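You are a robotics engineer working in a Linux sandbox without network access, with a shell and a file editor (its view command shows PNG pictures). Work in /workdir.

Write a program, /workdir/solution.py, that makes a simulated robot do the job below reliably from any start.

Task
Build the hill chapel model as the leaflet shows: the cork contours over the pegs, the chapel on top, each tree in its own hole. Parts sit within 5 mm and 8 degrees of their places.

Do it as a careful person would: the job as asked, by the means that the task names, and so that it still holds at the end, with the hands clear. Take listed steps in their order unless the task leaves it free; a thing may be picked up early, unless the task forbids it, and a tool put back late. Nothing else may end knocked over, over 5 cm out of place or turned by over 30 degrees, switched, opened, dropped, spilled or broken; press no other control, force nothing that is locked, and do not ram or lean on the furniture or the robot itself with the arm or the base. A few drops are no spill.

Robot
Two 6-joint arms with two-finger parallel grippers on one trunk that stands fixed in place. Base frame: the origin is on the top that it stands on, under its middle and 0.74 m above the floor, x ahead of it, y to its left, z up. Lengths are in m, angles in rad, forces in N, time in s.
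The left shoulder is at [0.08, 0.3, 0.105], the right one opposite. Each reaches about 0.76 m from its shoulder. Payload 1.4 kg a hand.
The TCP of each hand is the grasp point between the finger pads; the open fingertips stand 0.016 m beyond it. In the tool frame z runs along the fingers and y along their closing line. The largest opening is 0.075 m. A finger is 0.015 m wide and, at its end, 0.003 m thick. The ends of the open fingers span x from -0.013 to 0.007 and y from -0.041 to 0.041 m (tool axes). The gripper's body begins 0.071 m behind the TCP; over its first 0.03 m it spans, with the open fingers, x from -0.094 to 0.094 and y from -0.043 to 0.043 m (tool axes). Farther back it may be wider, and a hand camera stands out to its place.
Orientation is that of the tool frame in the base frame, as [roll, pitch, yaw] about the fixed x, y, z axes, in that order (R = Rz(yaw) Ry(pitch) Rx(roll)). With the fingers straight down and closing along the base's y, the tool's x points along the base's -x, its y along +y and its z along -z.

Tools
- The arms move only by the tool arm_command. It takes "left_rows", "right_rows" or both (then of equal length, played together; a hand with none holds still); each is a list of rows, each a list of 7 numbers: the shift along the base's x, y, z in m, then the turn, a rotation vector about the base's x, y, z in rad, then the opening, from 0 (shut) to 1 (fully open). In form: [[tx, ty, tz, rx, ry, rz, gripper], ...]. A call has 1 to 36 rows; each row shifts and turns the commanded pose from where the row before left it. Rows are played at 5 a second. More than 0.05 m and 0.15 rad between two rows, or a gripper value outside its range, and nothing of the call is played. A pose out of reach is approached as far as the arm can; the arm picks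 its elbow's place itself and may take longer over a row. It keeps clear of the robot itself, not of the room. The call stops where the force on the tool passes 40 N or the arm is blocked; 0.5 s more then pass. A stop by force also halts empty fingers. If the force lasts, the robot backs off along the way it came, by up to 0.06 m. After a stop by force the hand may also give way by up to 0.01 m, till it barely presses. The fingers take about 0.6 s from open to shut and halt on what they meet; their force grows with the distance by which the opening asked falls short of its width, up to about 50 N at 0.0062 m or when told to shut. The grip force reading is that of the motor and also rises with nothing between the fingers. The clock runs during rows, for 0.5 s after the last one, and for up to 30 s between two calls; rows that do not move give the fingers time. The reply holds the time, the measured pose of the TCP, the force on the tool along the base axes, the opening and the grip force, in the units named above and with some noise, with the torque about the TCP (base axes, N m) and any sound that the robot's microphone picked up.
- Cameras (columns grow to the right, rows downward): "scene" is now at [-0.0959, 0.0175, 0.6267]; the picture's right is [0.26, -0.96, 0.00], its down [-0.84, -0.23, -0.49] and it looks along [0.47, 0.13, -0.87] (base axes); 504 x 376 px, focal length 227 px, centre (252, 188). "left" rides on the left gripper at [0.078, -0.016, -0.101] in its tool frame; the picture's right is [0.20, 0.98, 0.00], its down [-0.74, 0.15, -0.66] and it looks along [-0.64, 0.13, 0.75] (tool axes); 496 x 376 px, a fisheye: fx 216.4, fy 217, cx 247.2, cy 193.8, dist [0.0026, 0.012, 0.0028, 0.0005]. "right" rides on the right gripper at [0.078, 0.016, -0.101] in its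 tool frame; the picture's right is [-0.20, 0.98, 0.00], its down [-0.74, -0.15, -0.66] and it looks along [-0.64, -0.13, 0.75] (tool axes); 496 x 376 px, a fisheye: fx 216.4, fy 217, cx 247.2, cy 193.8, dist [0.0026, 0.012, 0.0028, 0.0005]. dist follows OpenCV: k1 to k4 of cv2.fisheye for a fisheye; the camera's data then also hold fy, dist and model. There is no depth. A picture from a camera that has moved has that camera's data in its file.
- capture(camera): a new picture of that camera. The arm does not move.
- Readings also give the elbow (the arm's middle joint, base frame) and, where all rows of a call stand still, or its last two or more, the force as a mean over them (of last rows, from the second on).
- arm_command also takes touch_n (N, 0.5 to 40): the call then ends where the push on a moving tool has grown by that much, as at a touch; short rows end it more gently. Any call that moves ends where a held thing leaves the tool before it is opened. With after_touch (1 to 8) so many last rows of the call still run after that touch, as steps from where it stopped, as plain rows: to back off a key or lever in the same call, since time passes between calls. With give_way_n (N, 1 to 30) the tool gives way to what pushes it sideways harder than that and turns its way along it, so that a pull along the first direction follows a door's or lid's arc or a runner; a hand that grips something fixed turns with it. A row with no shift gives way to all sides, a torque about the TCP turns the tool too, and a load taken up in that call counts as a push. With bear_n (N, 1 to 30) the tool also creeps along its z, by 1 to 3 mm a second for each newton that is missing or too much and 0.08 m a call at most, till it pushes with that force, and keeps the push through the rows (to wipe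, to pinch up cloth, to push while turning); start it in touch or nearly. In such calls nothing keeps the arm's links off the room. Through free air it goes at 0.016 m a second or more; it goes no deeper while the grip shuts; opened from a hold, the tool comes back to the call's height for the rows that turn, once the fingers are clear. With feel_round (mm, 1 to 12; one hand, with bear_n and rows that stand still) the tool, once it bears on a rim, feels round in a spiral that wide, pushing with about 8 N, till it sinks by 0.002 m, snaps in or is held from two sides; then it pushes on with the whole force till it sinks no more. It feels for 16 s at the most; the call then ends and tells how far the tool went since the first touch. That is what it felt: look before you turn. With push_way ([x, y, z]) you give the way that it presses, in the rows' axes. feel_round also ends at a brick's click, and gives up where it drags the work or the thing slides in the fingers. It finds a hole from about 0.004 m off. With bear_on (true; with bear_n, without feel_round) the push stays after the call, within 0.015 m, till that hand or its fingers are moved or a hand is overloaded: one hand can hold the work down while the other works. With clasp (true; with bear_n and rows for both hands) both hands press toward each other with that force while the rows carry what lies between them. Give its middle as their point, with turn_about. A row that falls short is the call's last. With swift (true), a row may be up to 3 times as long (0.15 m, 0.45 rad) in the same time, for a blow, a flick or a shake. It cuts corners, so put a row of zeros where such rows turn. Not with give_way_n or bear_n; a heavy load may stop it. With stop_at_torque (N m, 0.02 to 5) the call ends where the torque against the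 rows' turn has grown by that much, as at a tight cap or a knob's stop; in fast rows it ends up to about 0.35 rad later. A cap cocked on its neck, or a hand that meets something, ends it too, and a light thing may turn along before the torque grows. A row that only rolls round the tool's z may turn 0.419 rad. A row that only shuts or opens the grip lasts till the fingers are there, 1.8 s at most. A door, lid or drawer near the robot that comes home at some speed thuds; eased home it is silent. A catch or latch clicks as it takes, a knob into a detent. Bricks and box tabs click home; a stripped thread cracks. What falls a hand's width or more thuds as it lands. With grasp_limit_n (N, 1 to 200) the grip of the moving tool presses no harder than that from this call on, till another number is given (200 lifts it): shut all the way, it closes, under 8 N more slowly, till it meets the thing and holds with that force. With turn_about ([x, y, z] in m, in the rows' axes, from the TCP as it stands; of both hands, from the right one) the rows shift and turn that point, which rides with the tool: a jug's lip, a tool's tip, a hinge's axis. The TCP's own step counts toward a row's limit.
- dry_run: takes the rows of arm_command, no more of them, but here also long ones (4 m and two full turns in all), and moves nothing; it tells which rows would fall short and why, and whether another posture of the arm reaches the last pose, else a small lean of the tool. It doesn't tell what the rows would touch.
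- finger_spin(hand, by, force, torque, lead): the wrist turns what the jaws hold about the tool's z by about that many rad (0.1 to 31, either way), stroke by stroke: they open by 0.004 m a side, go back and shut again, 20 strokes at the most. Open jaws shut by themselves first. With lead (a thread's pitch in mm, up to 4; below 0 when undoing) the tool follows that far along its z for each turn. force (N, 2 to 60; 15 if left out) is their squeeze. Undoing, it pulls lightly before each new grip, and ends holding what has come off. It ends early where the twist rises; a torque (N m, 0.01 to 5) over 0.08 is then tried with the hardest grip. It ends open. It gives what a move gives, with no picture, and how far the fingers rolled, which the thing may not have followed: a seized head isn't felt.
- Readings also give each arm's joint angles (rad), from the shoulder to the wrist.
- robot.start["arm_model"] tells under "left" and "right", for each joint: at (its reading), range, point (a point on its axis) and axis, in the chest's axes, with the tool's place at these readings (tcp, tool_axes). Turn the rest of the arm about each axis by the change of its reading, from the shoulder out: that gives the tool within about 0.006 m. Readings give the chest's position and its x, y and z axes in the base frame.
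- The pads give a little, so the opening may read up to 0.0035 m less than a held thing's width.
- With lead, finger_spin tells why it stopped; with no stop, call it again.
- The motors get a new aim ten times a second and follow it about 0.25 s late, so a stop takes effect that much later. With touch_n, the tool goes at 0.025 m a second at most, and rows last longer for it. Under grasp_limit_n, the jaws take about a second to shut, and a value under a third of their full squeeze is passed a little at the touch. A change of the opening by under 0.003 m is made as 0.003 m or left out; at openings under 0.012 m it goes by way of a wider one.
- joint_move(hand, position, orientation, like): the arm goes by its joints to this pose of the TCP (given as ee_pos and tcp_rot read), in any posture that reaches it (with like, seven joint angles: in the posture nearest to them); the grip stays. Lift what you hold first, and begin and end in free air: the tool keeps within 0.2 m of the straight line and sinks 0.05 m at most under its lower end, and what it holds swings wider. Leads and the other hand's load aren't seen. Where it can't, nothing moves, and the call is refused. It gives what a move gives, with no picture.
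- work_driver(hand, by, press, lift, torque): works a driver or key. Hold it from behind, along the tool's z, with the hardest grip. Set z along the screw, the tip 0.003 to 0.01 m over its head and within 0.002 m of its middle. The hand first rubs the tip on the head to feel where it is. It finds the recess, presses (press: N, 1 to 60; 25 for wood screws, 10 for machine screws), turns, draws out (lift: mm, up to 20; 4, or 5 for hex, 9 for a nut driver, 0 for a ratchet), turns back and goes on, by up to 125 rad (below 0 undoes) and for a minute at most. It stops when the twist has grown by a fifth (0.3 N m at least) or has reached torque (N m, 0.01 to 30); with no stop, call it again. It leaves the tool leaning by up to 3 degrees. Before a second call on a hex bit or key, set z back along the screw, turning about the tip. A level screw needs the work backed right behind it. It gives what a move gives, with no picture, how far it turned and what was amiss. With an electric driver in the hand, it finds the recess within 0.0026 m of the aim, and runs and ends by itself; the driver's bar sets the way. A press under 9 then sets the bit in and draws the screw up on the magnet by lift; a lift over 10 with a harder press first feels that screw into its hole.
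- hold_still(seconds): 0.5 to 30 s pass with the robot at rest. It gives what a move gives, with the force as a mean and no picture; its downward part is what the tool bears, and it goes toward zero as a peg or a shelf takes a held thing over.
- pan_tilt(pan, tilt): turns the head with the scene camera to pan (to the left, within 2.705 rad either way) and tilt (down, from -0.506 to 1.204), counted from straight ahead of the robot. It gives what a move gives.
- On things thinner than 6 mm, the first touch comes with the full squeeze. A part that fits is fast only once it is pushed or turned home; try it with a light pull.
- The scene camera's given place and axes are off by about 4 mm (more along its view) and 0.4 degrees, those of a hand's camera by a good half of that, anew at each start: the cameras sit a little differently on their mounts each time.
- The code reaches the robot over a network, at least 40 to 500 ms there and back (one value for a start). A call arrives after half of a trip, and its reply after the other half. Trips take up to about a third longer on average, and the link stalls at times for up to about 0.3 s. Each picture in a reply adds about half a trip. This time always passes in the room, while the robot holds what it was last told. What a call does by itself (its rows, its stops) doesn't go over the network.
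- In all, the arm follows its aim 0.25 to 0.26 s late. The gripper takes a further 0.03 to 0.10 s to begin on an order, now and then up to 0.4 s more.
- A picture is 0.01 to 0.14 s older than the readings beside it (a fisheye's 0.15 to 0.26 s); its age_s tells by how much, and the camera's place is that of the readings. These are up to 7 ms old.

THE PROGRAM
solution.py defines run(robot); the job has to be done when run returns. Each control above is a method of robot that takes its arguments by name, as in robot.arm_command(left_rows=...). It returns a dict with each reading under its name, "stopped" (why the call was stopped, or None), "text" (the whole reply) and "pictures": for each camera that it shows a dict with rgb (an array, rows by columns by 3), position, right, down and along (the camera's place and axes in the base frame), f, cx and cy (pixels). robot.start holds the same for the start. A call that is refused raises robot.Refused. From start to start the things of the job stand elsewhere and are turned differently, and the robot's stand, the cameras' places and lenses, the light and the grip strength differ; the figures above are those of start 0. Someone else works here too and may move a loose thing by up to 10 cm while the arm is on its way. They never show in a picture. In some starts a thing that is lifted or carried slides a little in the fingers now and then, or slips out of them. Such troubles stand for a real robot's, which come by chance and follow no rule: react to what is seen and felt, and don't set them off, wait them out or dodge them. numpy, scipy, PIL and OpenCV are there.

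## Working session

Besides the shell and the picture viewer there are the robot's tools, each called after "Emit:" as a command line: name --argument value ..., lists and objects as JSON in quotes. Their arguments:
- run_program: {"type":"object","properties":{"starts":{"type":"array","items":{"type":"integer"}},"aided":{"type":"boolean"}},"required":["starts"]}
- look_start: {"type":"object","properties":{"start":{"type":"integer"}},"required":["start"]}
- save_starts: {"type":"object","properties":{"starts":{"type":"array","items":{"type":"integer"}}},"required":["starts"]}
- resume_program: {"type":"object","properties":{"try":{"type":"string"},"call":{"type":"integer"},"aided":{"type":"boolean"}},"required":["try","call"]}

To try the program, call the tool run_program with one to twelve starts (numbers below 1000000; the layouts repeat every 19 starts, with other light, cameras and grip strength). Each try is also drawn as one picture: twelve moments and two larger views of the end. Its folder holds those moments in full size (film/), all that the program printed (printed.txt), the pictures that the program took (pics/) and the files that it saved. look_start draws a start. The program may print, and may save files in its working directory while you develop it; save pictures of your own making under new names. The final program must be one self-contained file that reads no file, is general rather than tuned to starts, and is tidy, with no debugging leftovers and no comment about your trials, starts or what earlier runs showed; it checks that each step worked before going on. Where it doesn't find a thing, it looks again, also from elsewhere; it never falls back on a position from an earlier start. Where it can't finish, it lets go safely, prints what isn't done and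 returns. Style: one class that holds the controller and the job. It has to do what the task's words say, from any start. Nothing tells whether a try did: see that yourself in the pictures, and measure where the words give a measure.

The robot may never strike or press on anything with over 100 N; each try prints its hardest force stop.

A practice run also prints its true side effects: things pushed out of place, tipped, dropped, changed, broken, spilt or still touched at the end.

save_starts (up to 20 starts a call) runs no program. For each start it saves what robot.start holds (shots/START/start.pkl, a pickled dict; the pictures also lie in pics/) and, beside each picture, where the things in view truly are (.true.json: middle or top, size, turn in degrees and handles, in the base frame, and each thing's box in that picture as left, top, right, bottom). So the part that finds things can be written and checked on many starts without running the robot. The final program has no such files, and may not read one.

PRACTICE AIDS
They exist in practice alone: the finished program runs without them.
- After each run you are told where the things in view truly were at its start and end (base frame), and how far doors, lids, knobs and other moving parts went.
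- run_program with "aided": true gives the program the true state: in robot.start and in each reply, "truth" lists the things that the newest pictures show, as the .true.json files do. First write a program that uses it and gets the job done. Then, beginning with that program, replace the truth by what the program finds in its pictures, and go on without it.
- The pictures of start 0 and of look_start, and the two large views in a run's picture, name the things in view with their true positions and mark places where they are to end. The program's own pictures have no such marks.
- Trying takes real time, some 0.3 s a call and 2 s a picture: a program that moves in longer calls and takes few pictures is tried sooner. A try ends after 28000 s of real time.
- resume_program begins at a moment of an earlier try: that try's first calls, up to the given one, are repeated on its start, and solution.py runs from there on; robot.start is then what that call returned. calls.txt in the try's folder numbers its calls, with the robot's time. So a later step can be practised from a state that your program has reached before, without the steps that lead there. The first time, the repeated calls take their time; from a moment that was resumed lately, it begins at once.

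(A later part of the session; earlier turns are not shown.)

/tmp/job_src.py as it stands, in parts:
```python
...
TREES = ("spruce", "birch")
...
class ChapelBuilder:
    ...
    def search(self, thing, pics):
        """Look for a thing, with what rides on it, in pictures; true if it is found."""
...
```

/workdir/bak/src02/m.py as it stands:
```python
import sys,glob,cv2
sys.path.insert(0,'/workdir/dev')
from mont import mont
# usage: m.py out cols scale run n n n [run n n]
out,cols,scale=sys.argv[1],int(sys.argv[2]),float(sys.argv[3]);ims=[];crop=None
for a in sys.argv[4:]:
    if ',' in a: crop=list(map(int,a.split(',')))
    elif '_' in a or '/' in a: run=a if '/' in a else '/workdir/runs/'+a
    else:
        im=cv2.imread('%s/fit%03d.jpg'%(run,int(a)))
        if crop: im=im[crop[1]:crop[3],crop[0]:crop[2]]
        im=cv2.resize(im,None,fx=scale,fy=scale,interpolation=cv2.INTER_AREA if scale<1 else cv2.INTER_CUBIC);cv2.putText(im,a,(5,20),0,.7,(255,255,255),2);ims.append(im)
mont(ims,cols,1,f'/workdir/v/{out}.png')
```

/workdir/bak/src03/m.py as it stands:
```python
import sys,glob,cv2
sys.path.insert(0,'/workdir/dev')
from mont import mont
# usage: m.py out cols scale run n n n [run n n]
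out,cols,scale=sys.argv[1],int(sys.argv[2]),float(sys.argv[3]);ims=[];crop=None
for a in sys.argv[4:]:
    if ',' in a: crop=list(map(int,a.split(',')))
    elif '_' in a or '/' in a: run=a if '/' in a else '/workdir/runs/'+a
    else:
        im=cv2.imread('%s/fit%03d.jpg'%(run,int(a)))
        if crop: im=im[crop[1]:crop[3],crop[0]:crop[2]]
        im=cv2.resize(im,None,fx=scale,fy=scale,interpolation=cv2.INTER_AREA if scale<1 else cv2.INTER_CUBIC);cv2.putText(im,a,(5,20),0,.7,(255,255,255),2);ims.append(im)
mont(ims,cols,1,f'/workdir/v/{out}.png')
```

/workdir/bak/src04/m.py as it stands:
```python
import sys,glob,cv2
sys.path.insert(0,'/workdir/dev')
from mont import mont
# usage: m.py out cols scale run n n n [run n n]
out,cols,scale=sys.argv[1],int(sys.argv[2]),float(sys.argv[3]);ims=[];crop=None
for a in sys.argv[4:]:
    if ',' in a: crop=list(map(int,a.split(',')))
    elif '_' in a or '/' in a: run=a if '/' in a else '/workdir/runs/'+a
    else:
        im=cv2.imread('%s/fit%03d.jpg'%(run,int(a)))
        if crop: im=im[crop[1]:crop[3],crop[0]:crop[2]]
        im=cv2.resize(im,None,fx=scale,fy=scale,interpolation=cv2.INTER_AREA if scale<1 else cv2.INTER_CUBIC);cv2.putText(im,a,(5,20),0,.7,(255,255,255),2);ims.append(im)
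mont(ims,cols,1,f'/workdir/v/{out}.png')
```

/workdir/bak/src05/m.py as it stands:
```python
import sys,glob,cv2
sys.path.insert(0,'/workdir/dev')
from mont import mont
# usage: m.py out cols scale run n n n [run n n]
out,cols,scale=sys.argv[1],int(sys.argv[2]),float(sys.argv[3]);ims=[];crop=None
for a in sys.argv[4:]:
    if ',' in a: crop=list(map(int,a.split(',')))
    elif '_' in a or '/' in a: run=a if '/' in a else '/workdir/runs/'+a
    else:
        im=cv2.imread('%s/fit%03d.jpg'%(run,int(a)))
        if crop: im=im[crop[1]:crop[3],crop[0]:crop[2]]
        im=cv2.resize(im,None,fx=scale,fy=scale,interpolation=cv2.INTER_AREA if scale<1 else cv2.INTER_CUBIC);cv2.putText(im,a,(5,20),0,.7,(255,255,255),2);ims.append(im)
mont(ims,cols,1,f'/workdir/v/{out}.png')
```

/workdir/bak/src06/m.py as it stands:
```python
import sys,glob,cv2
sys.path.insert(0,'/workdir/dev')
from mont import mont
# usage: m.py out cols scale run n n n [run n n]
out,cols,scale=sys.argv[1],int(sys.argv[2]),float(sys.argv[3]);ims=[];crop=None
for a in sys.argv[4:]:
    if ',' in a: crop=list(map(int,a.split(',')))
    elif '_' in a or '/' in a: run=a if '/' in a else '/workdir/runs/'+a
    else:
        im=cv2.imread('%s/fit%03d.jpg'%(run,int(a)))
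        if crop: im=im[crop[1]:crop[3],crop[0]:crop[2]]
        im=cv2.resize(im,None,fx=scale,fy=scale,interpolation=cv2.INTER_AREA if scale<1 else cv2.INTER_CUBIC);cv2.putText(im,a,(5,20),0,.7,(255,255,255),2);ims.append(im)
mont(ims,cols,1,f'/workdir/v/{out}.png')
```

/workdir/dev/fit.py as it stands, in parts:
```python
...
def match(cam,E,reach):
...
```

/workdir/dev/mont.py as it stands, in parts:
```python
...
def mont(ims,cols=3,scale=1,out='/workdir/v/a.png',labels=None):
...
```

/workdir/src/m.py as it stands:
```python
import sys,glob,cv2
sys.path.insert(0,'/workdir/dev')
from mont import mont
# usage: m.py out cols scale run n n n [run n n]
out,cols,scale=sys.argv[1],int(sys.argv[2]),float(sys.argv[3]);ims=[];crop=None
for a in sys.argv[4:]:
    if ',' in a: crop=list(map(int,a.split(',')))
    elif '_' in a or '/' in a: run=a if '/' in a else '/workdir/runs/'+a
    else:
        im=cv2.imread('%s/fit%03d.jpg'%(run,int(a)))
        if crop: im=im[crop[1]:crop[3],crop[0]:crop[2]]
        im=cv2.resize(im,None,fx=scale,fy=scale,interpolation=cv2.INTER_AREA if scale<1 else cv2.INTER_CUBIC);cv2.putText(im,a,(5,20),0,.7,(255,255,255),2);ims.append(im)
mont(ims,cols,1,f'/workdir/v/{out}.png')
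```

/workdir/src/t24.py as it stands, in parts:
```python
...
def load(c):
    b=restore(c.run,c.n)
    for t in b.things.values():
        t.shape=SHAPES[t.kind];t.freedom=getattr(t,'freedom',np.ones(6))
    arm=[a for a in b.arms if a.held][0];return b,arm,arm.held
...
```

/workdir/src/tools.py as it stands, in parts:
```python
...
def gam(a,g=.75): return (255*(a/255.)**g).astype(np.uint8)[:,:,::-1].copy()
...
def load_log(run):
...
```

```bash
cd /workdir/runs; sed -n 25,46p 022_start99/log.txt | cut -c1-200; echo; grep -n "mount" 022_start93/log.txt | tail -4; awk '$1>=225 && $1<=290' 022_start93/log.txt | cut -c1-200 | head -90
```

```text
 11    42     look 0.92 leaflet 33/58 largest 341/353 | upd 4.6 1.2 4.1 -0.6 0.6 -0.0
 11    42   reach_in left largest
 12    44     glide -0.9 -1.9 -3.2 -0.5 0.3 -0.3 F [-0.  0.  1.] open 52.0
 13    44     look 0.99 largest 372/377 | upd 1.1 -0.5 0.5 -0.0 0.1 0.2
 13    44     settle -0.6 -1.2 -2.4 -0.6 0.2 -0.1 => -0.6 -1.2 -2.4 -0.6 0.2 -0.1 n 0 F 0
 14    47     glide -1.2 -1.3 0.7 -0.4 0.6 -0.2 F [1. 1. 3.] open 52.0
 16    50     settle -1.3 -1.3 0.7 -0.4 0.6 -0.2 => -1.2 -1.1 1.0 -0.3 0.5 -0.4 n 2 F [3. 2. 2.]
 16    50   pinch left largest
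 18    53   glide -1.0 -0.6 -3.9 -0.1 0.4 0.1 F [-1.  0. -3.] open 34.5
 18    53   put left largest at (0.000, 0.000)
 18    53     carry left
 19    58       travel left True [-15.3  -5.9  99.5  77.3  23.  -71.9] err [  4.6  16.9  -9.6   3.1 -10.    8.5]
 20    58       look 0.80 baseboard 0/64 largest 359/369 | upd -0.6 0.4 -0.2 -0.1 0.1 0.3
 20    58     lower left
 21    61       glide -0.6 0.9 -1.3 0.2 0.2 -0.4 F [ 2. -1.  1.] open 34.5
 22    61       look 0.89 largest 350/353 rack 18/35 LOST baseboard | upd 0.1 0.0 -0.1 0.1 0.0 0.1
 23    63       settle -0.5 -0.6 2.1 0.1 0.1 -0.4 => 0.3 -0.0 -0.1 0.3 0.4 0.0 n 1 F [-1.  1. -1.]
 24    63       look 0.90 largest 348/354 | upd 0.1 0.0 -0.0 0.0 0.0 0.1
 24    63       settle -0.1 -0.2 -0.3 0.3 0.4 -0.0 => -0.1 -0.2 -0.3 0.3 0.4 -0.0 n 0 F 0
 25    64       settle -0.1 -0.2 6.2 0.3 0.4 -0.0 => -0.4 -0.0 0.5 0.3 0.4 0.0 n 1 F [ 2. -0.  2.]
 26    66       glide -0.3 -0.6 1.0 -0.0 0.2 -0.0 F [ 2. -1.  2.] open 34.3
 27    66       look 0.89 largest 344/360 | upd 0.1 0.0 -0.0 0.0 0.1 0.1

248:185   336 mount spire spire at (-0.022, 0.000)
276:208   372 mount spruce 1 spruce at (0.139, -0.025)
316:241   425 mount birch 2 birch at (0.049, -0.086)
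771:622   943 mount -> False
225   408       shove 4 -0.1 -0.1 9.4 0.1 -1.2 0.2 F [-2. -0.  8.]
227   411       shove 8 0.3 -0.2 9.6 0.1 -1.1 0.1 F [-2.  0. 12.]
228   411       look 0.92 spruce 1 47/49 | upd 1.0 -0.1 0.0 0.1 1.7 -0.3 | off 0.0 -0.6 9.3 -0.9 0.3 0.0
229   412       glide 0.4 -0.1 0.6 -0.0 0.0 0.1 F [-2.  0. -3.] open 18.6
230   414       glide 0.3 1.0 0.8 -0.2 0.1 0.3 F [4. 1. 1.] open 18.6
231   414       look 0.93 spruce 1 51/54 | upd -0.9 0.0 0.0 -0.1 -1.4 -0.0 | off 1.4 1.9 17.1 0.5 -1.1 0.0
232   416       settle 1.0 1.6 4.7 0.5 -1.1 0.4 => 0.1 0.2 0.1 -0.0 -0.5 -1.1 n 1 F [-3. -0.  1.]
233   416       look 0.92 spruce 1 47/51 | upd 0.1 -0.0 -0.0 -0.0 0.1 -0.0 | off 0.3 0.4 12.9 0.0 -0.6 -0.0
233   416       settle -0.2 0.1 1.0 0.0 -0.6 -1.1 => -0.2 0.1 1.0 0.0 -0.6 -1.1 n 0 F 0
234   417       settle -0.2 0.1 7.5 0.0 -0.6 -1.1 => -0.3 0.3 3.8 0.1 0.0 3.5 n 1 F [-5. -1.  2.]
235   418       glide -0.3 0.2 11.8 0.1 -0.5 0.3 F [ 2.  1. 11.] open 18.6
237   420       shove 4 0.9 0.6 0.2 0.2 -0.3 0.3 F [-4.  1.  4.]
238   420       look 0.93 spruce 1 36/39 | upd 0.3 0.1 0.0 -0.1 0.5 0.1 | off 1.3 0.6 -0.5 -0.1 0.2 0.0
240   425     glide 0.6 0.4 -2.6 -0.1 0.2 -0.0 F [-3. -1. -2.] open 28.5
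241   425     look 0.91 spruce 1 40/41 | upd -0.4 0.1 0.4 0.1 1.6 -0.1 | off 0.5 -0.0 0.0 -0.9 1.4 0.0
241   425 mount birch 2 birch at (0.049, -0.086)
241   425   plan birch 2 left at [-5.4  0.  41.9] z [ 0.4  0.  -0.9] hard 0.4 spot None
241   425   approach left birch 2
242   436     travel left True [-10.3  34.8  60.5  59.6   3.2  -7.8] err [ 0.9 -3.3 11.1 -9.4 -0.9 -5.3]
243   436     look 0.91 birch 2 42/45 | upd -0.0 1.0 0.5 -0.1 0.1 -0.1
243   436   reach_in left birch 2
244   438     glide -1.7 -0.5 -0.3 0.1 0.2 0.1 F [ 1. -1.  1.] open 38.4
245   438     look 0.89 birch 2 56/59 | upd -0.5 1.3 0.1 -0.2 0.0 -0.2
246   440     settle -2.2 -1.7 -0.5 -0.0 0.2 -0.2 => 0.4 -1.0 0.1 0.2 -0.3 0.1 n 1 F [ 1. -0.  1.]
247   441     glide 0.6 0.6 -1.2 0.2 -0.0 -0.2 F [-0. -0.  2.] open 38.4
248   443     settle 0.6 0.7 -1.2 0.2 -0.0 -0.2 => -0.2 0.5 0.1 0.1 0.1 0.4 n 1 F [-3.  1. -2.]
248   443   pinch left birch 2
250   447   glide 1.8 1.5 -1.2 0.0 0.0 -0.0 F [ 0.  1. -2.] open 20.1
250   447   put left birch at (0.049, -0.086)
250   447     carry left
251   451       travel left True [-12.8  14.3  84.9  59.7  15.3 -37.6] err [ 1.9  2.7 -9.3  6.2 -5.   1.1]
252   451       look 0.92 birch 2 58/67 | upd -1.7 0.3 0.0 -0.1 -2.0 0.0
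252   451     lower left
253   454       glide 0.5 -2.2 1.6 -0.1 -0.1 -0.2 F [ 0. -1.  2.] open 20.1
254   454       look 0.84 small 24/43 smallest 44/103 birch 2 51/63 | upd -0.2 0.0 0.1 0.1 -0.4 -0.1 | off 0.7 -2.3 18.2 0.0 -0.6 -0.0
256   457       settle 0.7 -2.3 5.2 0.0 -0.6 -0.1 => -0.3 -0.2 -0.3 0.8 0.5 -0.8 n 2 F [ 2. -1. -0.]
257   457       look 0.83 smallest 42/108 birch 2 47/59 | upd 0.0 -0.0 -0.0 -0.0 -0.0 0.0 | off -0.8 0.4 11.7 1.0 0.5 -0.0
258   459       settle -0.8 0.4 -0.8 1.0 0.5 -0.8 => -0.1 0.5 -0.0 0.9 0.3 0.9 n 1 F [-2.  1. -1.]
259   460       settle -0.1 0.5 6.5 0.9 0.3 0.9 => 0.4 0.5 0.2 0.7 0.7 2.9 n 1 F [-6.  0. -1.]
260   461       glide 0.7 -0.0 3.7 0.5 -0.3 0.1 F [ 4. -1.  2.] open 20.1
261   461       look 0.84 small 40/71 smallest 66/128 birch 2 41/51 | upd 0.2 0.0 -0.2 0.0 0.0 0.1 | off 0.6 0.0 0.9 0.4 -0.4 -0.0
263   466     glide 1.4 3.5 0.7 -0.1 -0.0 0.1 F [-1.  1. -3.] open 30.0
264   466     look 0.93 birch 2 45/50 | upd 0.7 0.1 2.0 -0.3 -1.7 0.2 | off -0.5 -0.6 2.7 1.1 -1.3 -0.0
264   466   plan birch 2 left at [-4.8  0.  42.3] z [ 0.3  0.  -0.9] hard 0.4 spot None
264   466   approach left birch 2
265   474     travel left True [-7.5 15.3 83.2 60.1 -7.5 24.6] err [-1.9  0.1  3.  -6.9  2.8 -0.1]
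266   474     look 0.92 birch 2 45/49 | upd 0.2 0.3 1.2 1.2 0.9 -0.5 | off -0.4 -0.3 1.2 0.4 0.1 0.0
266   474   reach_in left birch 2
267   477     glide -0.9 -0.2 0.2 0.2 0.2 -0.1 F [-1.  0.  1.] open 38.4
268   477     look 0.92 birch 2 54/59 | upd -0.2 0.5 0.3 -0.0 0.2 -0.0 | off -0.3 -0.3 1.1 0.4 0.2 0.0
268   477     settle -1.5 -0.4 0.4 0.1 0.1 -0.1 => -1.5 -0.4 0.4 0.1 0.1 -0.1 n 0 F 0
269   479     glide -0.3 0.5 -0.0 0.1 0.2 0.1 F [0. 0. 2.] open 38.4
269   479     settle -0.3 0.5 -0.0 0.1 0.2 0.1 => -0.3 0.5 -0.0 0.1 0.2 0.1 n 0 F [0. 0. 2.]
269   479   pinch left birch 2
271   483   glide 0.5 0.6 0.4 -0.2 -0.1 0.2 F [ 1. -0. -1.] open 20.1
271   483   put left birch at (0.049, -0.086)
271   483     carry left
272   484       travel left True [-6.3 16.8 81.3 61.8 -9.5 24.9] err [ 0.1 -3.3  6.8 -8.3  1.2 -4.1]
273   484       look 0.88 birch 2 33/56 | upd -0.6 -0.1 -0.2 0.3 -0.8 -0.6 | off -7.6 5.1 70.1 -0.9 -0.6 0.0
273   484     lower left
274   487       glide 0.2 2.7 1.9 -0.2 -0.3 0.5 F [0. 0. 1.] open 20.1
275   487       look 0.92 birch 2 49/56 | upd -0.9 0.2 0.6 -0.1 -1.2 0.1 | off 1.3 2.4 18.7 -0.8 -1.4 0.0
276   489       settle 1.3 2.4 5.7 -0.8 -1.4 0.4 => 0.2 0.1 -1.0 -1.3 -0.4 0.2 n 1 F [-2.  0. -1.]
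277   489       look 0.93 birch 2 42/54 | upd -0.2 -0.0 0.1 0.1 -0.1 0.0 | off -0.2 -0.4 11.8 -1.5 -0.3 0.0
280   494       settle -0.2 -0.4 -0.7 -1.5 -0.3 0.1 => 0.3 0.1 -0.4 -1.4 -0.3 0.7 n 3 F [-1.  0. -2.]
281   495       settle 0.3 0.1 6.1 -1.4 -0.3 0.7 => 0.8 -0.7 1.5 -1.4 0.0 -1.4 n 1 F [1. 1. 2.]
282   496       glide 1.0 0.2 3.6 -0.5 0.0 -0.0 F [2. 0. 6.] open 20.1
283   496       look 0.91 birch 2 10/20 | upd -0.1 -0.0 0.1 -0.0 -0.1 0.0 | off 0.7 -0.5 1.0 -0.6 -0.1 -0.0
285   500     glide 0.3 -2.3 -0.6 0.1 0.0 0.0 F [-2. -1. -4.] open 30.0
286   500     look 0.92 birch 2 44/49 | upd 0.5 -0.5 0.3 -0.0 -1.7 -0.1 | off -0.9 -0.2 3.4 -0.9 -1.4 -0.0
286   500   plan birch 2 left at [-4.8  0.  42.3] z [ 0.3  0.  -0.9] hard 0.4 spot None
286   500   approach left birch 2
287   504     travel left True [ -5.9  14.8  83.9  59.7 -10.1  25. ] err [-0.9 -0.8 -5.6  6.2  1.4  0.2]
288   504     look 0.91 birch 2 52/53 | upd 0.4 -0.0 0.1 0.1 0.1 -0.1 | off -1.1 -0.1 3.5 -1.1 -1.4 -0.0
288   504   reach_in left birch 2
289   506     glide 0.5 2.1 0.2 -0.1 -0.1 0.5 F [0. 0. 2.] open 38.4
290   506     look 0.91 birch 2 44/52 | upd 0.1 -0.0 1.9 0.2 2.0 -0.2 | off -1.0 -0.1 1.7 -0.3 0.5 0.0
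```

```bash
cd /workdir/runs; awk '$1>=372 && $1<=398' 022_start96/log.txt | cut -c1-200; grep -c lower 022_start96/log.txt; grep " mount" 022_start96/log.txt
```

```text
372   730       settle -0.3 -0.5 1.2 0.1 -0.2 -0.8 => -0.5 -0.2 0.8 0.4 -0.1 -1.2 n 1 F [4. 3. 2.]
373   732       settle -0.5 -0.2 7.3 0.4 -0.1 -1.2 => -0.4 -0.8 -0.4 0.2 0.3 -1.2 n 1 F [-6. -2. -2.]
374   733       glide 1.7 0.6 6.6 0.6 -1.0 -0.2 F [6. 2. 3.] open 18.4
376   736       shove 4 2.7 0.7 4.1 0.5 -1.1 -0.1 F [-6. -3.  5.]
378   740       shove 8 7.6 2.3 -2.7 0.7 -1.4 -0.1 F [1. 0. 6.]
379   740       look 0.68 smallest 21/88 spruce 1 38/84 spruce 2 19/44 | upd -0.6 -0.3 -0.9 0.0 1.7 0.5
380   742       glide 1.0 -1.2 0.0 0.1 -0.0 0.0 F [-6. -2. -2.] open 18.4
381   744       glide 1.2 -5.1 3.0 0.1 0.0 -0.5 F [6. 2. 1.] open 18.4
382   744       look 0.76 smallest 12/43 spruce 1 26/69 spruce 2 29/64 | upd 0.3 -0.6 -0.4 0.3 0.5 -0.6 | off -0.9 -7.0 21.8 -0.7 0.3 -0.0
384   748       settle 1.4 -6.5 7.4 -0.7 0.3 -0.3 => 0.1 -0.5 2.3 0.2 -0.4 3.3 n 2 F [4. 1. 0.]
385   748       look 0.75 smallest 25/63 spruce 1 33/74 spruce 2 29/64 | upd 0.1 -0.1 -0.0 0.0 0.2 -0.1 | off -2.0 -0.7 17.0 0.1 -0.2 0.0
389   755       settle 0.4 -0.3 3.1 0.1 -0.2 3.3 => -0.2 -0.3 -0.5 0.3 -0.3 3.0 n 4 F [4. 2. 0.]
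390   756       settle -0.2 -0.3 6.0 0.3 -0.3 3.0 => 1.1 0.1 2.3 0.4 -0.2 2.9 n 1 F [-1.  0.  2.]
391   758       glide 2.5 -1.7 5.2 0.5 -0.5 -0.0 F [1. 1. 5.] open 18.4
392   758       look 0.76 smallest 28/84 spruce 1 18/48 spruce 2 23/50 | upd 0.3 -0.2 -0.2 0.1 0.0 -0.3 | off 0.7 -1.9 4.5 0.3 -0.7 -0.0
394   763     glide 1.3 1.1 2.9 0.2 -0.1 0.1 F [ 3.  1. -1.] open 28.6
395   763     look 0.89 spruce 1 24/50 LOST spruce 2 | upd -0.5 0.2 -0.6 -0.0 -0.1 0.1 | off 0.0 0.0 0.0 0.0 0.0 0.0
395   763   find spruce 2
396   763     look 0.82 nave 5/28 | upd -0.0 -0.0 0.0 0.0 0.0 0.0 | off 0.0 0.0 0.0 0.0 0.0 0.0
397   763     look 0.90 spruce 1 25/51 | upd 0.3 -0.1 0.1 -0.0 0.0 -0.0 | off 0.0 0.0 0.0 0.0 0.0 0.0
397   763     search spruce 2 684.3 -54.8 15.9 100.8 -19.3 -37.5  [1 1 0 0 0 1] 4s
397   763   NO PLAN spruce 2 0s
397   763   NO PLAN spruce 2 0s
398   772   travel right True [19.6 25.  68.2 47.   0.5 -2. ] err [  4.4 -12.3  16.7  -5.3  -3.7   0.9]
14
  9    26 mount largest largest at (0.000, 0.000)
 90   247 mount large large at (0.000, 0.000)
114   288 mount medium medium at (0.000, 0.000)
150   353 mount small small at (0.000, 0.000)
174   392 mount smallest smallest at (0.000, 0.000)
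218   469 mount nave nave at (0.025, 0.000)
241   509 mount tower tower at (-0.022, 0.000)
262   544 mount spire spire at (-0.022, 0.000)
284   581 mount spruce 1 spruce at (0.112, 0.013)
305   624 mount spruce 2 spruce at (0.139, -0.025)
403   782 mount -> False
```

```bash
cd /workdir/runs; awk '$1>=292 && $1<=350' 022_start96/log.txt | cut -c1-200; cd ../src; ls ../runs/022_start96 | grep -E "fit3[0-9][0-9]" | tr '\n' ' '
```

```text
292   605   glide -0.6 4.9 -0.3 0.3 -0.3 0.3 F [ 0.  2. -2.] open 18.7
292   605   put right spruce at (0.112, 0.013)
292   605     carry right
293   610       travel right True [ 8.1 62.8 27.1 85.3 50.5 95.5] err [ -0.3 -24.1  79.  -53.8  -0.5  -1. ]
294   610       look 0.91 spruce 1 26/27 | upd -0.5 -0.1 1.1 -0.2 -0.1 -0.6
294   610     lower right
295   612       glide -1.5 -0.1 3.8 0.1 -0.4 0.3 F [ 6. -0.  1.] open 18.7
296   612       look 0.92 spruce 1 26/27 | upd 0.2 0.3 -0.2 -0.2 -0.0 -0.4 | off -0.2 -0.5 21.6 0.3 -0.8 0.0
298   616       settle -0.2 -0.5 8.6 0.3 -0.8 0.3 => -0.5 -0.4 -0.7 0.3 -0.0 -0.1 n 2 F [-4. -1. -0.]
299   616       look 0.91 spruce 1 15/17 | upd 0.1 0.1 0.1 -0.1 0.3 -0.2 | off -0.6 -0.1 12.9 0.7 -0.2 -0.0
299   616       settle -0.6 -0.1 0.4 0.7 -0.2 -0.1 => -0.6 -0.1 0.4 0.7 -0.2 -0.1 n 0 F 0
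300   618       settle -0.6 -0.1 6.9 0.7 -0.2 -0.1 => 0.0 0.4 -1.4 0.7 0.1 -0.1 n 1 F [0. 0. 2.]
301   619       glide -0.5 0.2 0.4 0.8 0.5 0.1 F [-1. -3.  3.] open 18.7
302   619       look 0.88 medium 16/43 spruce 1 23/28 | upd 0.1 0.2 -0.2 -0.1 -0.0 -0.1 | off -0.1 0.7 -1.3 1.0 0.4 0.0
304   624     glide -4.1 3.8 -24.3 -0.3 2.8 0.4 F [-6. -0. -1.] open 28.6
305   624     look 0.89 spruce 1 23/26 | upd -0.2 -1.8 1.8 0.3 0.1 -0.1 | off -0.1 0.1 -0.6 0.1 0.1 -0.0
305   624 mount spruce 2 spruce at (0.139, -0.025)
305   624   plan spruce 2 right at [-6.5  0.  37.8] z [ 0.6  0.  -0.8] hard 0.7 spot None
305   624   approach right spruce 2
306   636     travel right True [ 15.6   3.6 107.4  38.5 -16.6  23.9] err [ 1.3 -2.8 -6.9 11.6  2.3  4.8]
307   636     look 0.89 spruce 2 43/46 | upd -0.8 -0.4 0.1 -0.1 -0.1 0.0
307   636   reach_in right spruce 2
308   638     glide -1.7 3.7 -4.0 0.1 0.5 0.3 F [0. 0. 2.] open 35.7
309   638     look 0.87 baseboard 67/113 spruce 2 55/61 | upd -0.4 0.1 0.0 -0.0 -0.0 -0.0
310   640     settle -2.1 3.8 -4.3 0.1 0.5 0.3 => 0.0 1.2 -2.8 0.0 -0.0 0.4 n 1 F [ 1.  2. -1.]
311   642     glide 0.5 -1.4 -2.4 -0.0 0.6 -0.4 F [ 0. -0.  1.] open 35.7
313   645     settle 0.4 -1.4 -2.4 -0.0 0.6 -0.4 => -0.6 -0.2 -0.9 0.3 0.8 0.4 n 2 F [-3.  0. -0.]
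313   645   pinch right spruce 2
315   649   glide 0.1 -1.2 -0.5 0.4 -0.3 -0.3 F [ 0. -0. -2.] open 18.7
315   649   put right spruce at (0.139, -0.025)
315   649     carry right
316   654       travel right True [23.7 41.8 49.4 55.  -2.8  2.6] err [ -0.6  11.9 -12.    4.8  -0.5   5.5]
317   654       look 0.96 spruce 2 58/62 | upd -3.7 -0.6 1.5 0.3 -4.6 -0.4
317   654     lower right
318   656       glide -1.9 0.8 -2.9 -0.2 0.1 0.1 F [-3. -0. -1.] open 18.7
319   656       look 0.90 spruce 2 53/60 | upd -0.3 -0.0 0.2 0.0 -0.4 -0.0 | off -1.5 1.2 14.3 -0.2 -0.5 0.0
321   660       settle -1.5 1.2 1.3 -0.2 -0.5 0.1 => -1.2 -0.0 -3.3 -0.1 -0.3 -1.4 n 2 F [-3. -1. -2.]
322   660       look 0.88 smallest 18/46 spruce 2 48/54 | upd 0.0 -0.0 -0.0 0.0 0.1 -0.0 | off -1.2 -0.3 9.6 -0.3 -0.3 -0.0
325   665       settle -1.2 -0.3 -2.9 -0.3 -0.3 -1.5 => 0.2 0.3 -1.2 -0.1 -0.5 -1.3 n 3 F [ 2.  1. -1.]
326   666       settle 0.2 0.3 5.3 -0.1 -0.5 -1.3 => 0.1 0.0 1.1 -0.2 -0.3 -1.4 n 1 F [2. 1. 3.]
327   667       glide 0.2 -0.4 10.4 0.7 -0.8 -0.0 F [6. 3. 3.] open 18.7
329   671       shove 4 0.3 0.2 7.6 0.7 -0.9 -0.0 F [-1.  0.  8.]
331   675       shove 8 6.9 2.6 5.7 1.0 -1.8 -0.0 F [ 0. -0. 11.]
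332   675       look 0.85 smallest 21/45 spruce 2 35/52 | upd 0.8 -0.5 -0.6 0.6 1.4 -1.0 | off 7.9 1.7 6.5 -0.6 -1.0 0.0
333   676       glide 2.1 1.0 -4.8 0.0 0.2 0.1 F [-6. -3. -2.] open 18.4
334   678       glide 1.7 1.8 -1.4 0.1 0.1 0.1 F [8. 4. 1.] open 18.4
335   678       look 0.89 spruce 2 45/62 | upd 2.3 0.1 -1.2 -0.1 2.9 0.1 | off 2.3 2.4 12.7 -0.8 2.8 0.0
337   682       settle -1.0 1.7 1.9 -0.8 2.8 0.0 => -1.0 -0.6 -4.4 -0.9 1.6 0.9 n 2 F [-6. -3. -1.]
338   682       look 0.86 smallest 29/52 spruce 2 37/54 | upd 0.1 0.0 -0.2 -0.0 -0.0 -0.0 | off 2.6 -0.1 7.8 -0.8 1.5 0.0
342   689       settle -0.7 -0.7 -2.4 -0.8 1.5 0.9 => -1.6 -0.5 3.1 0.2 0.5 0.1 n 4 F [7. 3. 1.]
343   690       settle -1.6 -0.5 9.6 0.2 0.5 0.1 => -0.4 -0.3 2.5 0.3 0.3 0.2 n 1 F [7. 3. 5.]
344   691       glide 0.2 -0.1 11.6 0.7 -0.8 0.1 F [6. 2. 4.] open 18.4
346   695       shove 4 2.7 0.9 9.7 0.9 -1.1 0.1 F [-2. -2.  6.]
348   699       shove 8 6.3 1.0 2.3 0.7 -1.4 -0.1 F [-2. -1. 10.]
349   699       look 0.81 smallest 24/73 spruce 2 31/46 | upd 0.9 -0.4 0.1 0.4 0.6 -0.7
350   701       glide 0.2 -0.6 -6.0 -0.1 0.5 0.1 F [-10.  -4.  -4.] open 18.4
fit302.jpg fit305.jpg fit307.jpg fit309.jpg fit317.jpg fit319.jpg fit322.jpg fit332.jpg fit335.jpg fit338.jpg fit349.jpg fit352.jpg fit355.jpg fit366.jpg fit369.jpg fit371.jpg fit379.jpg fit382.jpg fit385.jpg fit392.jpg fit395.jpg fit396.jpg fit397.jpg fit399.jpg 
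```

```bash
cd /workdir/src; python3 m.py c40 3 1.3 250,60,750,460 022_start96 317 322 332 349 371 385
```

```text
(no output)
```

View /workdir/v/c40.png

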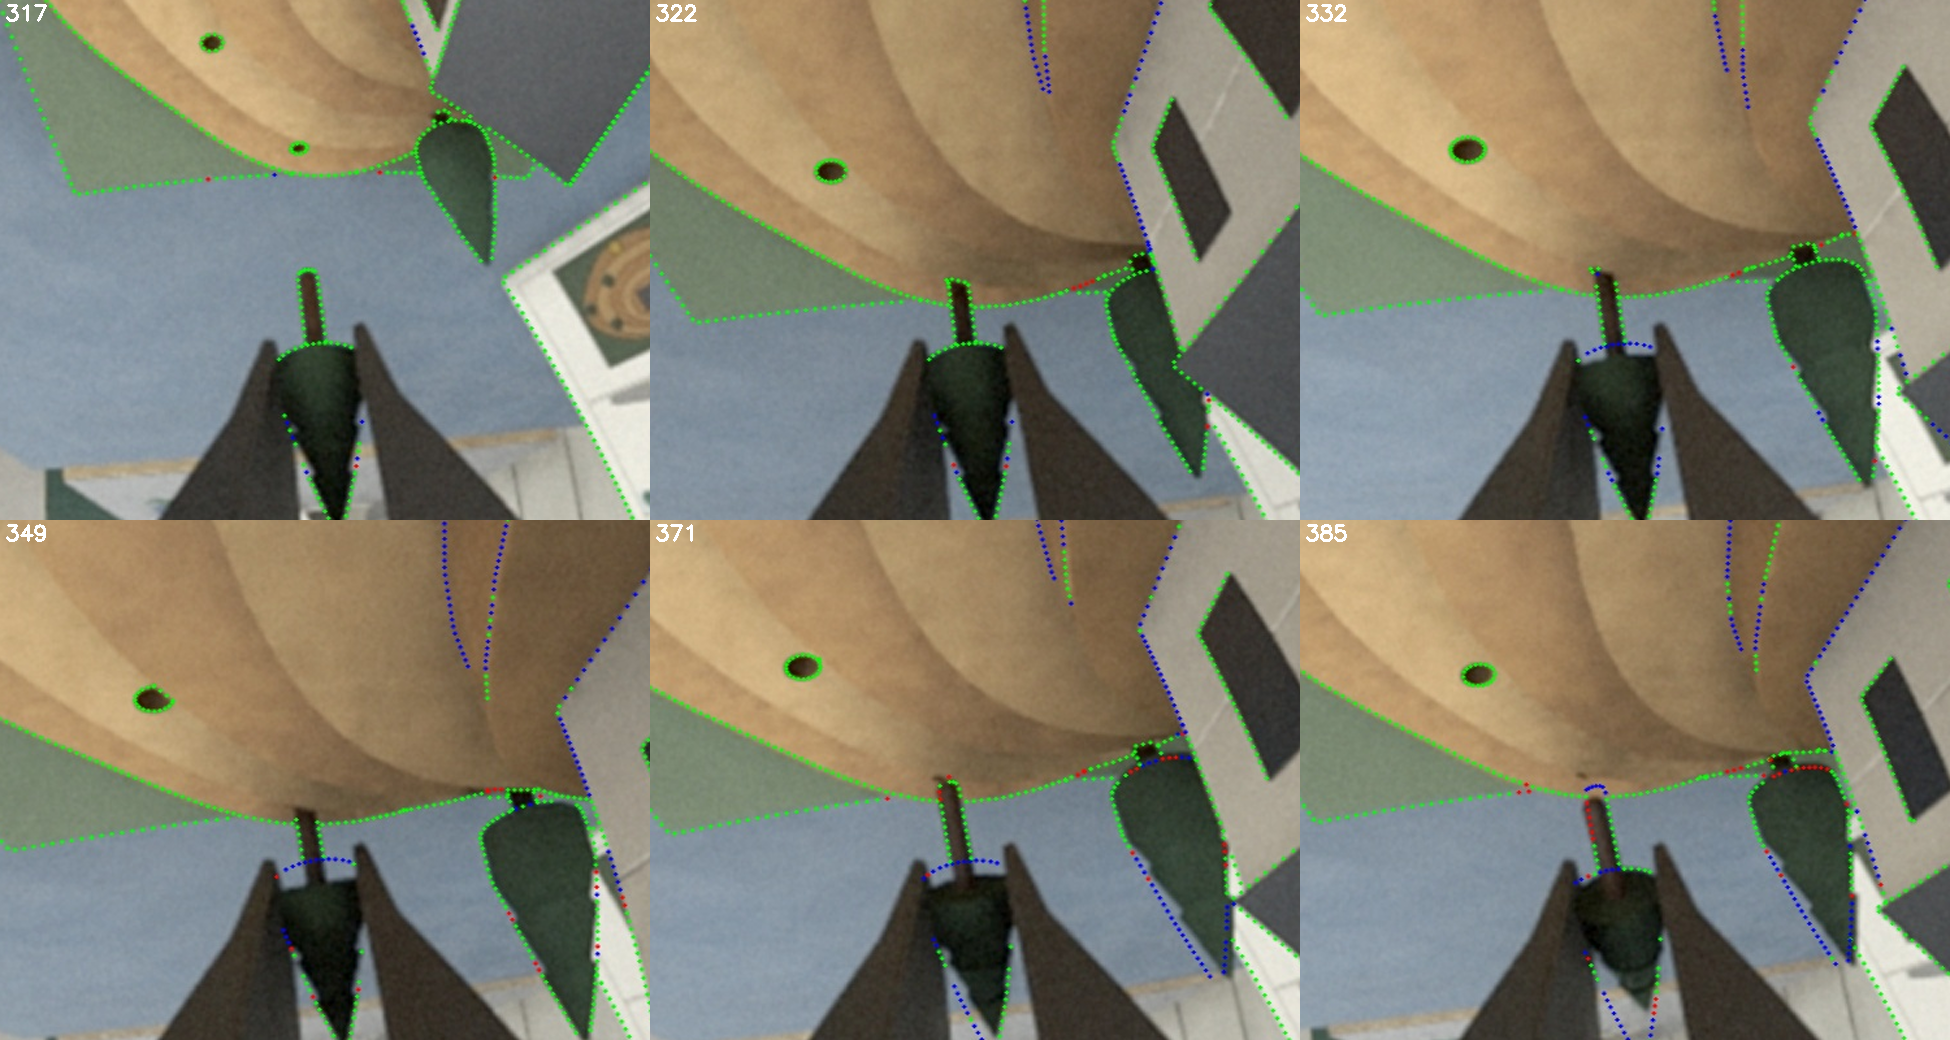

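```bash
cd /workdir/src; cat > t47.py <<'E'
import sys,re,glob,numpy as np
rows=[]
for f in sorted(sum((glob.glob(f'/workdir/runs/{p}*/log.txt') for p in sys.argv[2:]),[])):
    cur=None
    for l in open(f):
        w=l.split()
        if len(w)<4: continue
        if w[2]=='plan' and 'TOW' not in l:
            m=re.search(r'z \[(.*?)\]',l);z=[float(x) for x in m[1].split()];cur=None
            if re.match(sys.argv[1],w[3]) and 'spot None' in l: cur=dict(run=f.split('/')[-2],n=w[0],kind=w[3],tilt=np.degrees(np.arctan2(np.hypot(*z[:2]),-z[2])),ev=[],on=False);rows.append(cur)
        elif cur is None: continue
        elif w[2]=='put': cur['seat']=' '.join(w[6:8])
        elif w[2]=='lower': cur['on']=w[3]!='->';cur['k']=[]
        elif cur['on']:
            if w[2]=='glide' and cur['k'][-3:]==['look','settle','settle']: cur['ev'].append('| %.0f'%(float(w[5])-3))
            if w[2]=='shove': cur['ev'].append('s%s:%.0f'%(w[3],float(w[6])))
            cur['k'].append(w[2])
rows=[r for r in rows if r['ev']]
print(len(rows),'attempts',np.bincount([sum(e[0]=='|' for e in r['ev']) for r in rows]))
for lo,hi in((0,12),(12,22),(22,32),(32,90)):
    s=[r for r in rows if lo<=r['tilt']<hi];print(lo,hi,len(s),np.bincount([sum(e[0]=='|' for e in r['ev']) for r in s] or [0]))
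for r in rows:
    if len(r['ev'])>1: print(r['run'],r['n'],r['kind'],'%.0f'%r['tilt'],r.get('seat'),' '.join(r['ev']))
E
python3 t47.py "spruce|birch" 018 022
```

```text
170 attempts [  0 129  28   4   6   1   1   0   0   1]
0 12 2 [0 2]
12 22 115 [ 0 91 15  3  4  0  1  0  0  1]
22 32 43 [ 0 31  9  1  2]
32 90 10 [0 5 4 0 0 1]
018_start58 290 spruce 37 (0.139, -0.025) | 8 s4:8 s8:-2
018_start58 359 spruce 29 (0.088, -0.050) | 8 s4:8 s8:9 | 2
018_start59 224 spruce 17 (0.139, -0.025) | 5 s4:-0
018_start59 313 birch 18 (0.049, -0.086) | 11 s4:12 s8:12 | 10 s4:11 s8:0
018_start59 399 spruce 18 (0.088, -0.050) | 9 s4:10 s8:10 | 9 s4:10 s8:0
018_start59 482 birch 17 (-0.018, -0.061) | 3 s4:3 s8:3
018_start60 253 spruce 24 (0.139, -0.025) | 8 s4:9 s8:9 | 9 s4:10 s8:10 | 8 s4:10 s8:9 | 2
018_start60 480 spruce 18 (0.112, 0.013) | 9 s4:9 s8:9 | 10 s4:10 s8:2
018_start60 518 spruce 18 (0.088, -0.050) | 9 s4:9 s8:-0
018_start62 259 spruce 24 (0.139, -0.025) | 9 s4:9 s8:-1
018_start62 306 birch 29 (0.049, -0.086) | 11 s4:1
018_start62 328 birch 24 (0.049, -0.086) | 12 s4:12 s8:12 | 1
018_start62 407 spruce 18 (0.112, 0.013) | 10 s4:10 s8:10 | 2
018_start62 441 spruce 24 (0.088, -0.050) | 9 s4:9 s8:9 | 10 s4:0
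018_start62 481 birch 17 (-0.018, -0.061) | 3 s4:3 s8:3
018_start63 238 spruce 24 (0.139, -0.025) | 9 s4:9 s8:9 | 0
018_start63 300 spruce 18 (0.112, 0.013) | 9 s4:10 s8:10 | 2
018_start65 224 spruce 24 (0.139, -0.025) | 4 s4:-0
018_start65 287 spruce 18 (0.088, -0.050) | 9 s4:9 s8:9 | 10 s4:0
018_start65 368 birch 17 (-0.018, -0.061) | 11 s4:12 s8:12 | 9 s4:10 s8:9 | 8 s4:9 s8:9 | 10 s4:10 s8:10 | 7 s4:7 s8:7 | 1
018_start66 240 spruce 17 (0.139, -0.025) | 10 s4:10 s8:10 | 1
018_start66 292 spruce 18 (0.112, 0.013) | 9 s4:10 s8:2
018_start68 247 spruce 24 (0.139, -0.025) | 8 s4:8 s8:8 | 10 s4:10 s8:9 | 8 s4:8 s8:-3
018_start68 384 spruce 24 (0.088, -0.050) | 8 s4:8 s8:8 | -0
018_start69 217 spruce 24 (0.139, -0.025) | 9 s4:9 s8:-1
018_start69 284 spruce 18 (0.088, -0.050) | 9 s4:9 s8:-0
018_start69 308 birch 17 (-0.018, -0.061) | 11 s4:11 s8:11 | -0
018_start70 243 spruce 17 (0.112, 0.013) | 9 s4:10 s8:10 | 2
018_start71 273 spruce 37 (0.139, -0.025) | 7 s4:7 s8:8 | 1
018_start71 357 spruce 24 (0.088, -0.050) | 8 s4:8 s8:8 | 2
018_start71 397 birch 37 (-0.018, -0.061) | 10 s4:11 s8:11 | 1
018_start75 249 spruce 24 (0.139, -0.025) | 8 s4:8 s8:-1
018_start75 313 spruce 18 (0.088, -0.050) | 9 s4:9 s8:9 | 4 s4:0
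022_start88 229 spruce 24 (0.139, -0.025) | 9 s4:9 s8:9 | 0
022_start88 286 spruce 18 (0.112, 0.013) | 9 s4:9 s8:9 | 9 s4:10 s8:10 | 9 s4:9 s8:9 | 2
022_start88 353 spruce 18 (0.088, -0.050) | 3 s4:-1
022_start89 218 spruce 17 (0.139, -0.025) | 9 s4:10 s8:-1
022_start89 268 birch 18 (0.049, -0.086) | 10 s4:10 s8:10 | 10 s4:10 s8:10 | 1
022_start90 264 spruce 37 (0.139, -0.025) | 7 s4:7 s8:7 | 0
022_start90 449 spruce 29 (0.112, 0.013) | 8 s4:8 s8:8 | 9 s4:9 s8:9 | 8 s4:8 s8:7 | 9 s4:1
022_start90 522 spruce 24 (0.088, -0.050) | 8 s4:8 s8:8 | -0
022_start90 556 birch 37 (-0.018, -0.061) | 10 s4:11 s8:11 | -0
022_start91 338 birch 17 (-0.018, -0.061) | 10 s4:11 s8:11 | -0
022_start92 230 spruce 17 (0.139, -0.025) | 9 s4:10 s8:9 | 9 s4:10 s8:10 | 9 s4:9 s8:9 | 10 s4:1
022_start92 325 spruce 18 (0.112, 0.013) | 9 s4:9 s8:9 | 10 s4:10 s8:10 | 9 s4:10 s8:10 | 10 s4:10 s8:10 | 8 s4:9 s8:8 | 9 s4:9 s8:10 | 10 s4:10 s8:10 | 9 s4:9 s8:9 | 2
022_start92 471 spruce 17 (0.088, -0.050) | 9 s4:9 s8:9 | 10 s4:10 s8:10 | 10 s4:10 s8:10 | 1
022_start93 208 spruce 17 (0.139, -0.025) | 9 s4:9 s8:10 | 9 s4:0
022_start93 356 birch 18 (0.049, -0.086) | 10 s4:10 s8:11 | 10 s4:10 s8:10 | 1
022_start94 381 birch 18 (0.049, -0.086) | 11 s4:11 s8:11 | 10 s4:10 s8:10 | 1
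022_start94 432 spruce 18 (0.112, 0.013) | 9 s4:10 s8:9 | 10 s4:10 s8:10 | 9 s4:9 s8:9 | 10 s4:10 s8:2
022_start94 518 spruce 18 (0.088, -0.050) | 9 s4:9 s8:9 | 5 s4:1
022_start94 553 birch 17 (-0.018, -0.061) | 10 s4:11 s8:2
022_start95 229 spruce 24 (0.139, -0.025) | 8 s4:-1
022_start95 302 spruce 18 (0.088, -0.050) | 8 s4:-1
022_start96 305 spruce 37 (0.139, -0.025) | 7 s4:8 s8:6 | 9 s4:10 s8:2 | 4 s4:4 s8:1 | 4 s4:4 s8:-3 | 2
022_start97 260 spruce 17 (0.139, -0.025) | 10 s4:10 s8:10 | 1
022_start97 336 spruce 18 (0.088, -0.050) | 9 s4:10 s8:10 | -0
022_start98 254 spruce 24 (0.139, -0.025) | 9 s4:9 s8:9 | -0
022_start98 333 spruce 24 (0.088, -0.050) | 8 s4:-1
```

```bash
cd /workdir/src; python3 - <<'E'
import pickle
L=pickle.load(open('/workdir/runs/022_start92/log.pkl','rb'))
for n in range(335,350):
    name,kw,r=L[n]
    if 'truth' in r and name=='capture':
        print(n,[x for x in r['truth'] if 'spruce' in x['name'] or 'large ' in x['name']]);break
print(r.keys())
for n in range(335,350): print(n,L[n][0],'truth' in L[n][2],list(L[n][2].get('pictures',{})))
E
awk '$1>=325 && $1<=372' ../runs/022_start92/log.txt | cut -c1-170
```

```text
335 [{'name': 'large cork contour', 'centre': [0.387, 0.238, 0.045], 'size': [0.193, 0.124, 0.01], 'yaw': 43.0, 'tilt': 0, 'foot_top_z': [0.04, 0.05]}, {'name': 'model spruce', 'centre': [0.473, 0.304, 0.062], 'size': [0.02, 0.02, 0.064], 'yaw': 102.0, 'tilt': 5, 'foot_top_z': [0.029, 0.095]}, {'name': 'model spruce', 'centre': [0.484, 0.152, 0.036], 'size': [0.02, 0.02, 0.064], 'yaw': 45.0, 'tilt': 0, 'foot_top_z': [0.004, 0.068]}, {'name': 'model spruce', 'centre': [0.423, 0.301, 0.144], 'size': [0.02, 0.02, 0.064], 'yaw': 117.0, 'tilt': 1, 'foot_top_z': [0.112, 0.176]}]
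dict_keys(['stopped', 'text', 'taken', 'truth', 'pictures'])
335 capture True ['left']
336 arm_command True []
337 capture True ['left']
338 arm_command True []
339 arm_command True []
340 capture True ['left']
341 arm_command True []
342 arm_command True []
343 arm_command True []
344 arm_command True []
345 arm_command True []
346 arm_command True []
347 arm_command True []
348 arm_command True []
349 capture True ['left']
325   539     look 0.96 birch 2 46/49 | upd -1.1 0.1 -2.3 0.2 -0.3 -0.0 | off -0.3 0.3 2.0 -0.0 -0.3 -0.0
325   539 mount spruce 3 spruce at (0.112, 0.013)
325   539   plan spruce 3 left at [-4.8  0.  39.3] z [ 0.3  0.  -0.9] hard 0.5 spot None
325   539   approach left spruce 3
326   549     travel left True [-13.6  33.6  63.1  63.2   1.7 -15.8] err [-0.3 -1.3 13.6 -9.3  0.8  0.6]
327   549     look 0.88 small 19/34 spruce 3 46/46 birch 2 33/57 | upd 0.4 0.1 0.5 0.0 0.2 0.0
327   549   reach_in left spruce 3
328   552     glide -2.7 -0.4 -1.1 0.3 0.5 -0.1 F [ 0. -1.  1.] open 36.3
329   552     look 0.83 spruce 3 56/57 | upd -0.4 0.4 -0.4 -0.0 0.0 -0.0
330   554     settle -3.1 -0.7 -1.6 0.3 0.5 -0.1 => 0.5 -0.8 -0.1 0.3 -0.4 0.1 n 1 F [ 2. -1. -0.]
331   556     glide -1.0 0.4 -0.0 0.3 0.3 0.1 F [ 1. -1.  1.] open 36.3
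331   556     settle -1.0 0.4 -0.1 0.3 0.3 0.1 => -1.0 0.4 -0.1 0.3 0.3 0.1 n 0 F [ 1. -1.  1.]
331   556   pinch left spruce 3
333   559   glide -0.5 0.7 -1.2 -0.2 -0.1 0.4 F [-1.  1. -2.] open 18.7
333   559   put left spruce at (0.112, 0.013)
333   559     carry left
334   565       travel left True [ -1.3  18.3  77.6  78.7  16.2 -76. ] err [  4.2 -18.2  25.7 -18.8  -2.1   8.6]
335   565       look 0.95 spruce 3 52/58 | upd -2.9 0.6 0.2 -0.6 -4.3 0.2 | off -2.9 -7.8 71.0 4.0 -1.4 -0.0
335   565     lower left
336   568       glide 1.1 0.8 0.2 0.2 -0.4 -0.1 F [ 1. -1.  2.] open 18.7
337   568       look 0.95 small 18/34 spruce 3 55/57 | upd -0.1 -0.0 -0.1 0.0 -0.1 -0.1 | off 2.1 0.6 17.0 0.4 -0.5 -0.0
339   571       settle 2.1 0.6 4.0 0.4 -0.5 -0.1 => 0.0 0.3 -0.7 0.3 0.6 -1.2 n 2 F [ 1. -0. -1.]
340   571       look 0.94 spruce 3 50/54 | upd 0.0 -0.0 -0.1 -0.0 -0.2 -0.0 | off 0.6 0.5 11.5 0.5 0.6 -0.0
342   574       settle 0.6 0.5 -1.0 0.5 0.6 -1.0 => -0.0 -0.1 -0.8 0.4 0.6 -1.2 n 2 F [-2.  0. -1.]
343   575       settle -0.0 -0.1 5.7 0.4 0.6 -1.2 => 0.2 -0.3 2.5 0.4 1.0 -0.3 n 1 F [-5.  1.  0.]
344   576       glide 0.0 -0.2 11.6 0.3 -0.6 -0.2 F [ 4. -1.  7.] open 18.7
346   579       shove 4 0.2 -0.6 9.0 0.4 -0.7 -0.0 F [-3.  1.  8.]
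348   581       shove 8 0.2 -0.3 9.1 0.4 -0.8 -0.1 F [ 1.  0. 14.]
349   581       look 0.94 small 23/41 spruce 3 50/51 | upd 0.3 0.0 -0.1 -0.0 0.4 -0.1 | off 1.5 0.1 9.0 0.2 -0.8 0.0
350   583       glide -0.8 -0.4 0.3 -0.1 0.1 0.0 F [-1.  1. -2.] open 18.7
351   584       glide -0.4 -1.7 2.0 -0.2 -0.4 -0.2 F [-3. -0. -2.] open 18.7
352   584       look 0.96 spruce 3 52/56 | upd -0.2 0.0 -0.1 -0.1 -0.6 -0.1 | off 1.2 -0.9 18.3 0.5 -0.5 -0.0
354   588       settle 1.1 -1.8 6.2 0.5 -0.5 -0.2 => 0.6 -0.5 0.3 0.9 0.5 0.4 n 2 F [ 1.  0. -1.]
355   588       look 0.95 spruce 3 49/52 | upd 0.2 -0.0 -0.1 -0.0 0.2 -0.1 | off 1.5 0.7 12.1 0.9 0.6 0.0
359   594       settle 1.3 -0.2 0.5 0.9 0.6 0.6 => 0.3 -1.6 -0.0 0.2 1.2 0.4 n 4 F [-4.  0. -1.]
360   595       settle 0.3 -1.6 6.5 0.2 1.2 0.4 => 2.8 -0.6 4.1 0.4 -0.2 8.0 n 1 F [ 3. -1.  4.]
361   597       glide 2.2 0.3 12.9 -0.1 -1.5 -0.0 F [3. 0. 6.] open 18.7
363   599       shove 4 2.3 -0.2 10.5 -0.1 -1.6 -0.0 F [-1.  0.  8.]
365   602       shove 8 2.3 0.2 10.4 -0.1 -1.6 -0.4 F [-3. -0. 12.]
366   602       look 0.95 spruce 3 49/51 | upd 0.1 0.0 0.0 -0.1 0.3 -0.1 | off 4.6 1.0 9.1 -0.3 -1.5 -0.0
367   603       glide -1.0 -0.2 -0.0 -0.2 0.1 0.0 F [-1. -0. -2.] open 18.7
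368   605       glide 0.7 1.2 1.1 -0.2 -0.2 0.1 F [-4. -0. -2.] open 18.7
369   605       look 0.96 spruce 3 52/56 | upd -0.2 -0.0 0.1 -0.0 -0.2 -0.0 | off 1.9 1.7 18.5 0.1 -0.3 0.0
370   607       settle 1.9 1.7 5.5 0.1 -0.3 0.0 => -0.3 0.5 -0.7 -0.3 1.0 -1.1 n 1 F [-2.  0.  0.]
371   607       look 0.95 spruce 3 49/51 | upd 0.1 -0.0 -0.1 -0.0 0.1 -0.2 | off 0.6 0.4 12.3 -0.3 1.0 -0.0
```

```bash
cd /workdir/src; cat > t48.py <<'E'
# zoomed in-hand pictures of trees at the first look after the pinch
from tools import *
import re
def first_looks(pattern,kind):
    for d in sorted(glob.glob(f'/workdir/runs/{pattern}*')):
        name=None
        for l in open(d+'/log.txt'):
            m=re.search(r' pinch (\w+) (%s \d)'%kind,l)
            if m: name,arm,n0=m[2],m[1],int(l.split()[0])
            if name and ' look ' in l: yield os.path.basename(d),n0,int(l.split()[0]),name,arm,l;name=None
if __name__=='__main__':
    ims=[]
    for kind in TREES:
        cs=list(first_looks('022',kind))+list(first_looks('018',kind))
        u=np.array([[float(x) for x in c[-1].split('upd')[1].split()[:6]] for c in cs if 'start93' not in c[0]])
        print(kind,len(u),'mean',u.mean(0).round(2),'sd',u.std(0).round(2))
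        for run,n0,n,name,arm,l in cs[::len(cs)//6][:6]:
            L=load_log(run);rgb=L[n][2]['pictures'][arm]['rgb'];x=247+(12 if arm=='left' else -8)
            ims.append(cv2.resize(gam(rgb[122:242,x-34:x+26],.55),None,fx=5,fy=5,interpolation=cv2.INTER_CUBIC))
        print([x for x in L[n][2]['truth'] if kind in x['name']][0])
    mont(ims,6,1,'/workdir/v/c41.png')
E
python3 t48.py
```

```text
spruce 68 mean [-2.49  0.4  -0.25 -0.37 -3.94  0.15] sd [0.97 0.5  0.83 0.64 1.66 0.46]
{'name': 'model spruce', 'centre': [0.395, 0.318, 0.147], 'size': [0.02, 0.02, 0.064], 'yaw': 71.0, 'tilt': 1, 'foot_top_z': [0.114, 0.179]}
birch 85 mean [-0.65  0.04 -0.14  0.15 -1.44 -0.12] sd [0.84 0.53 0.6  0.66 1.31 0.48]
{'name': 'model birch', 'centre': [0.451, 0.119, 0.029], 'size': [0.022, 0.022, 0.05], 'yaw': 45.0, 'tilt': 0, 'foot_top_z': [0.004, 0.054]}
```

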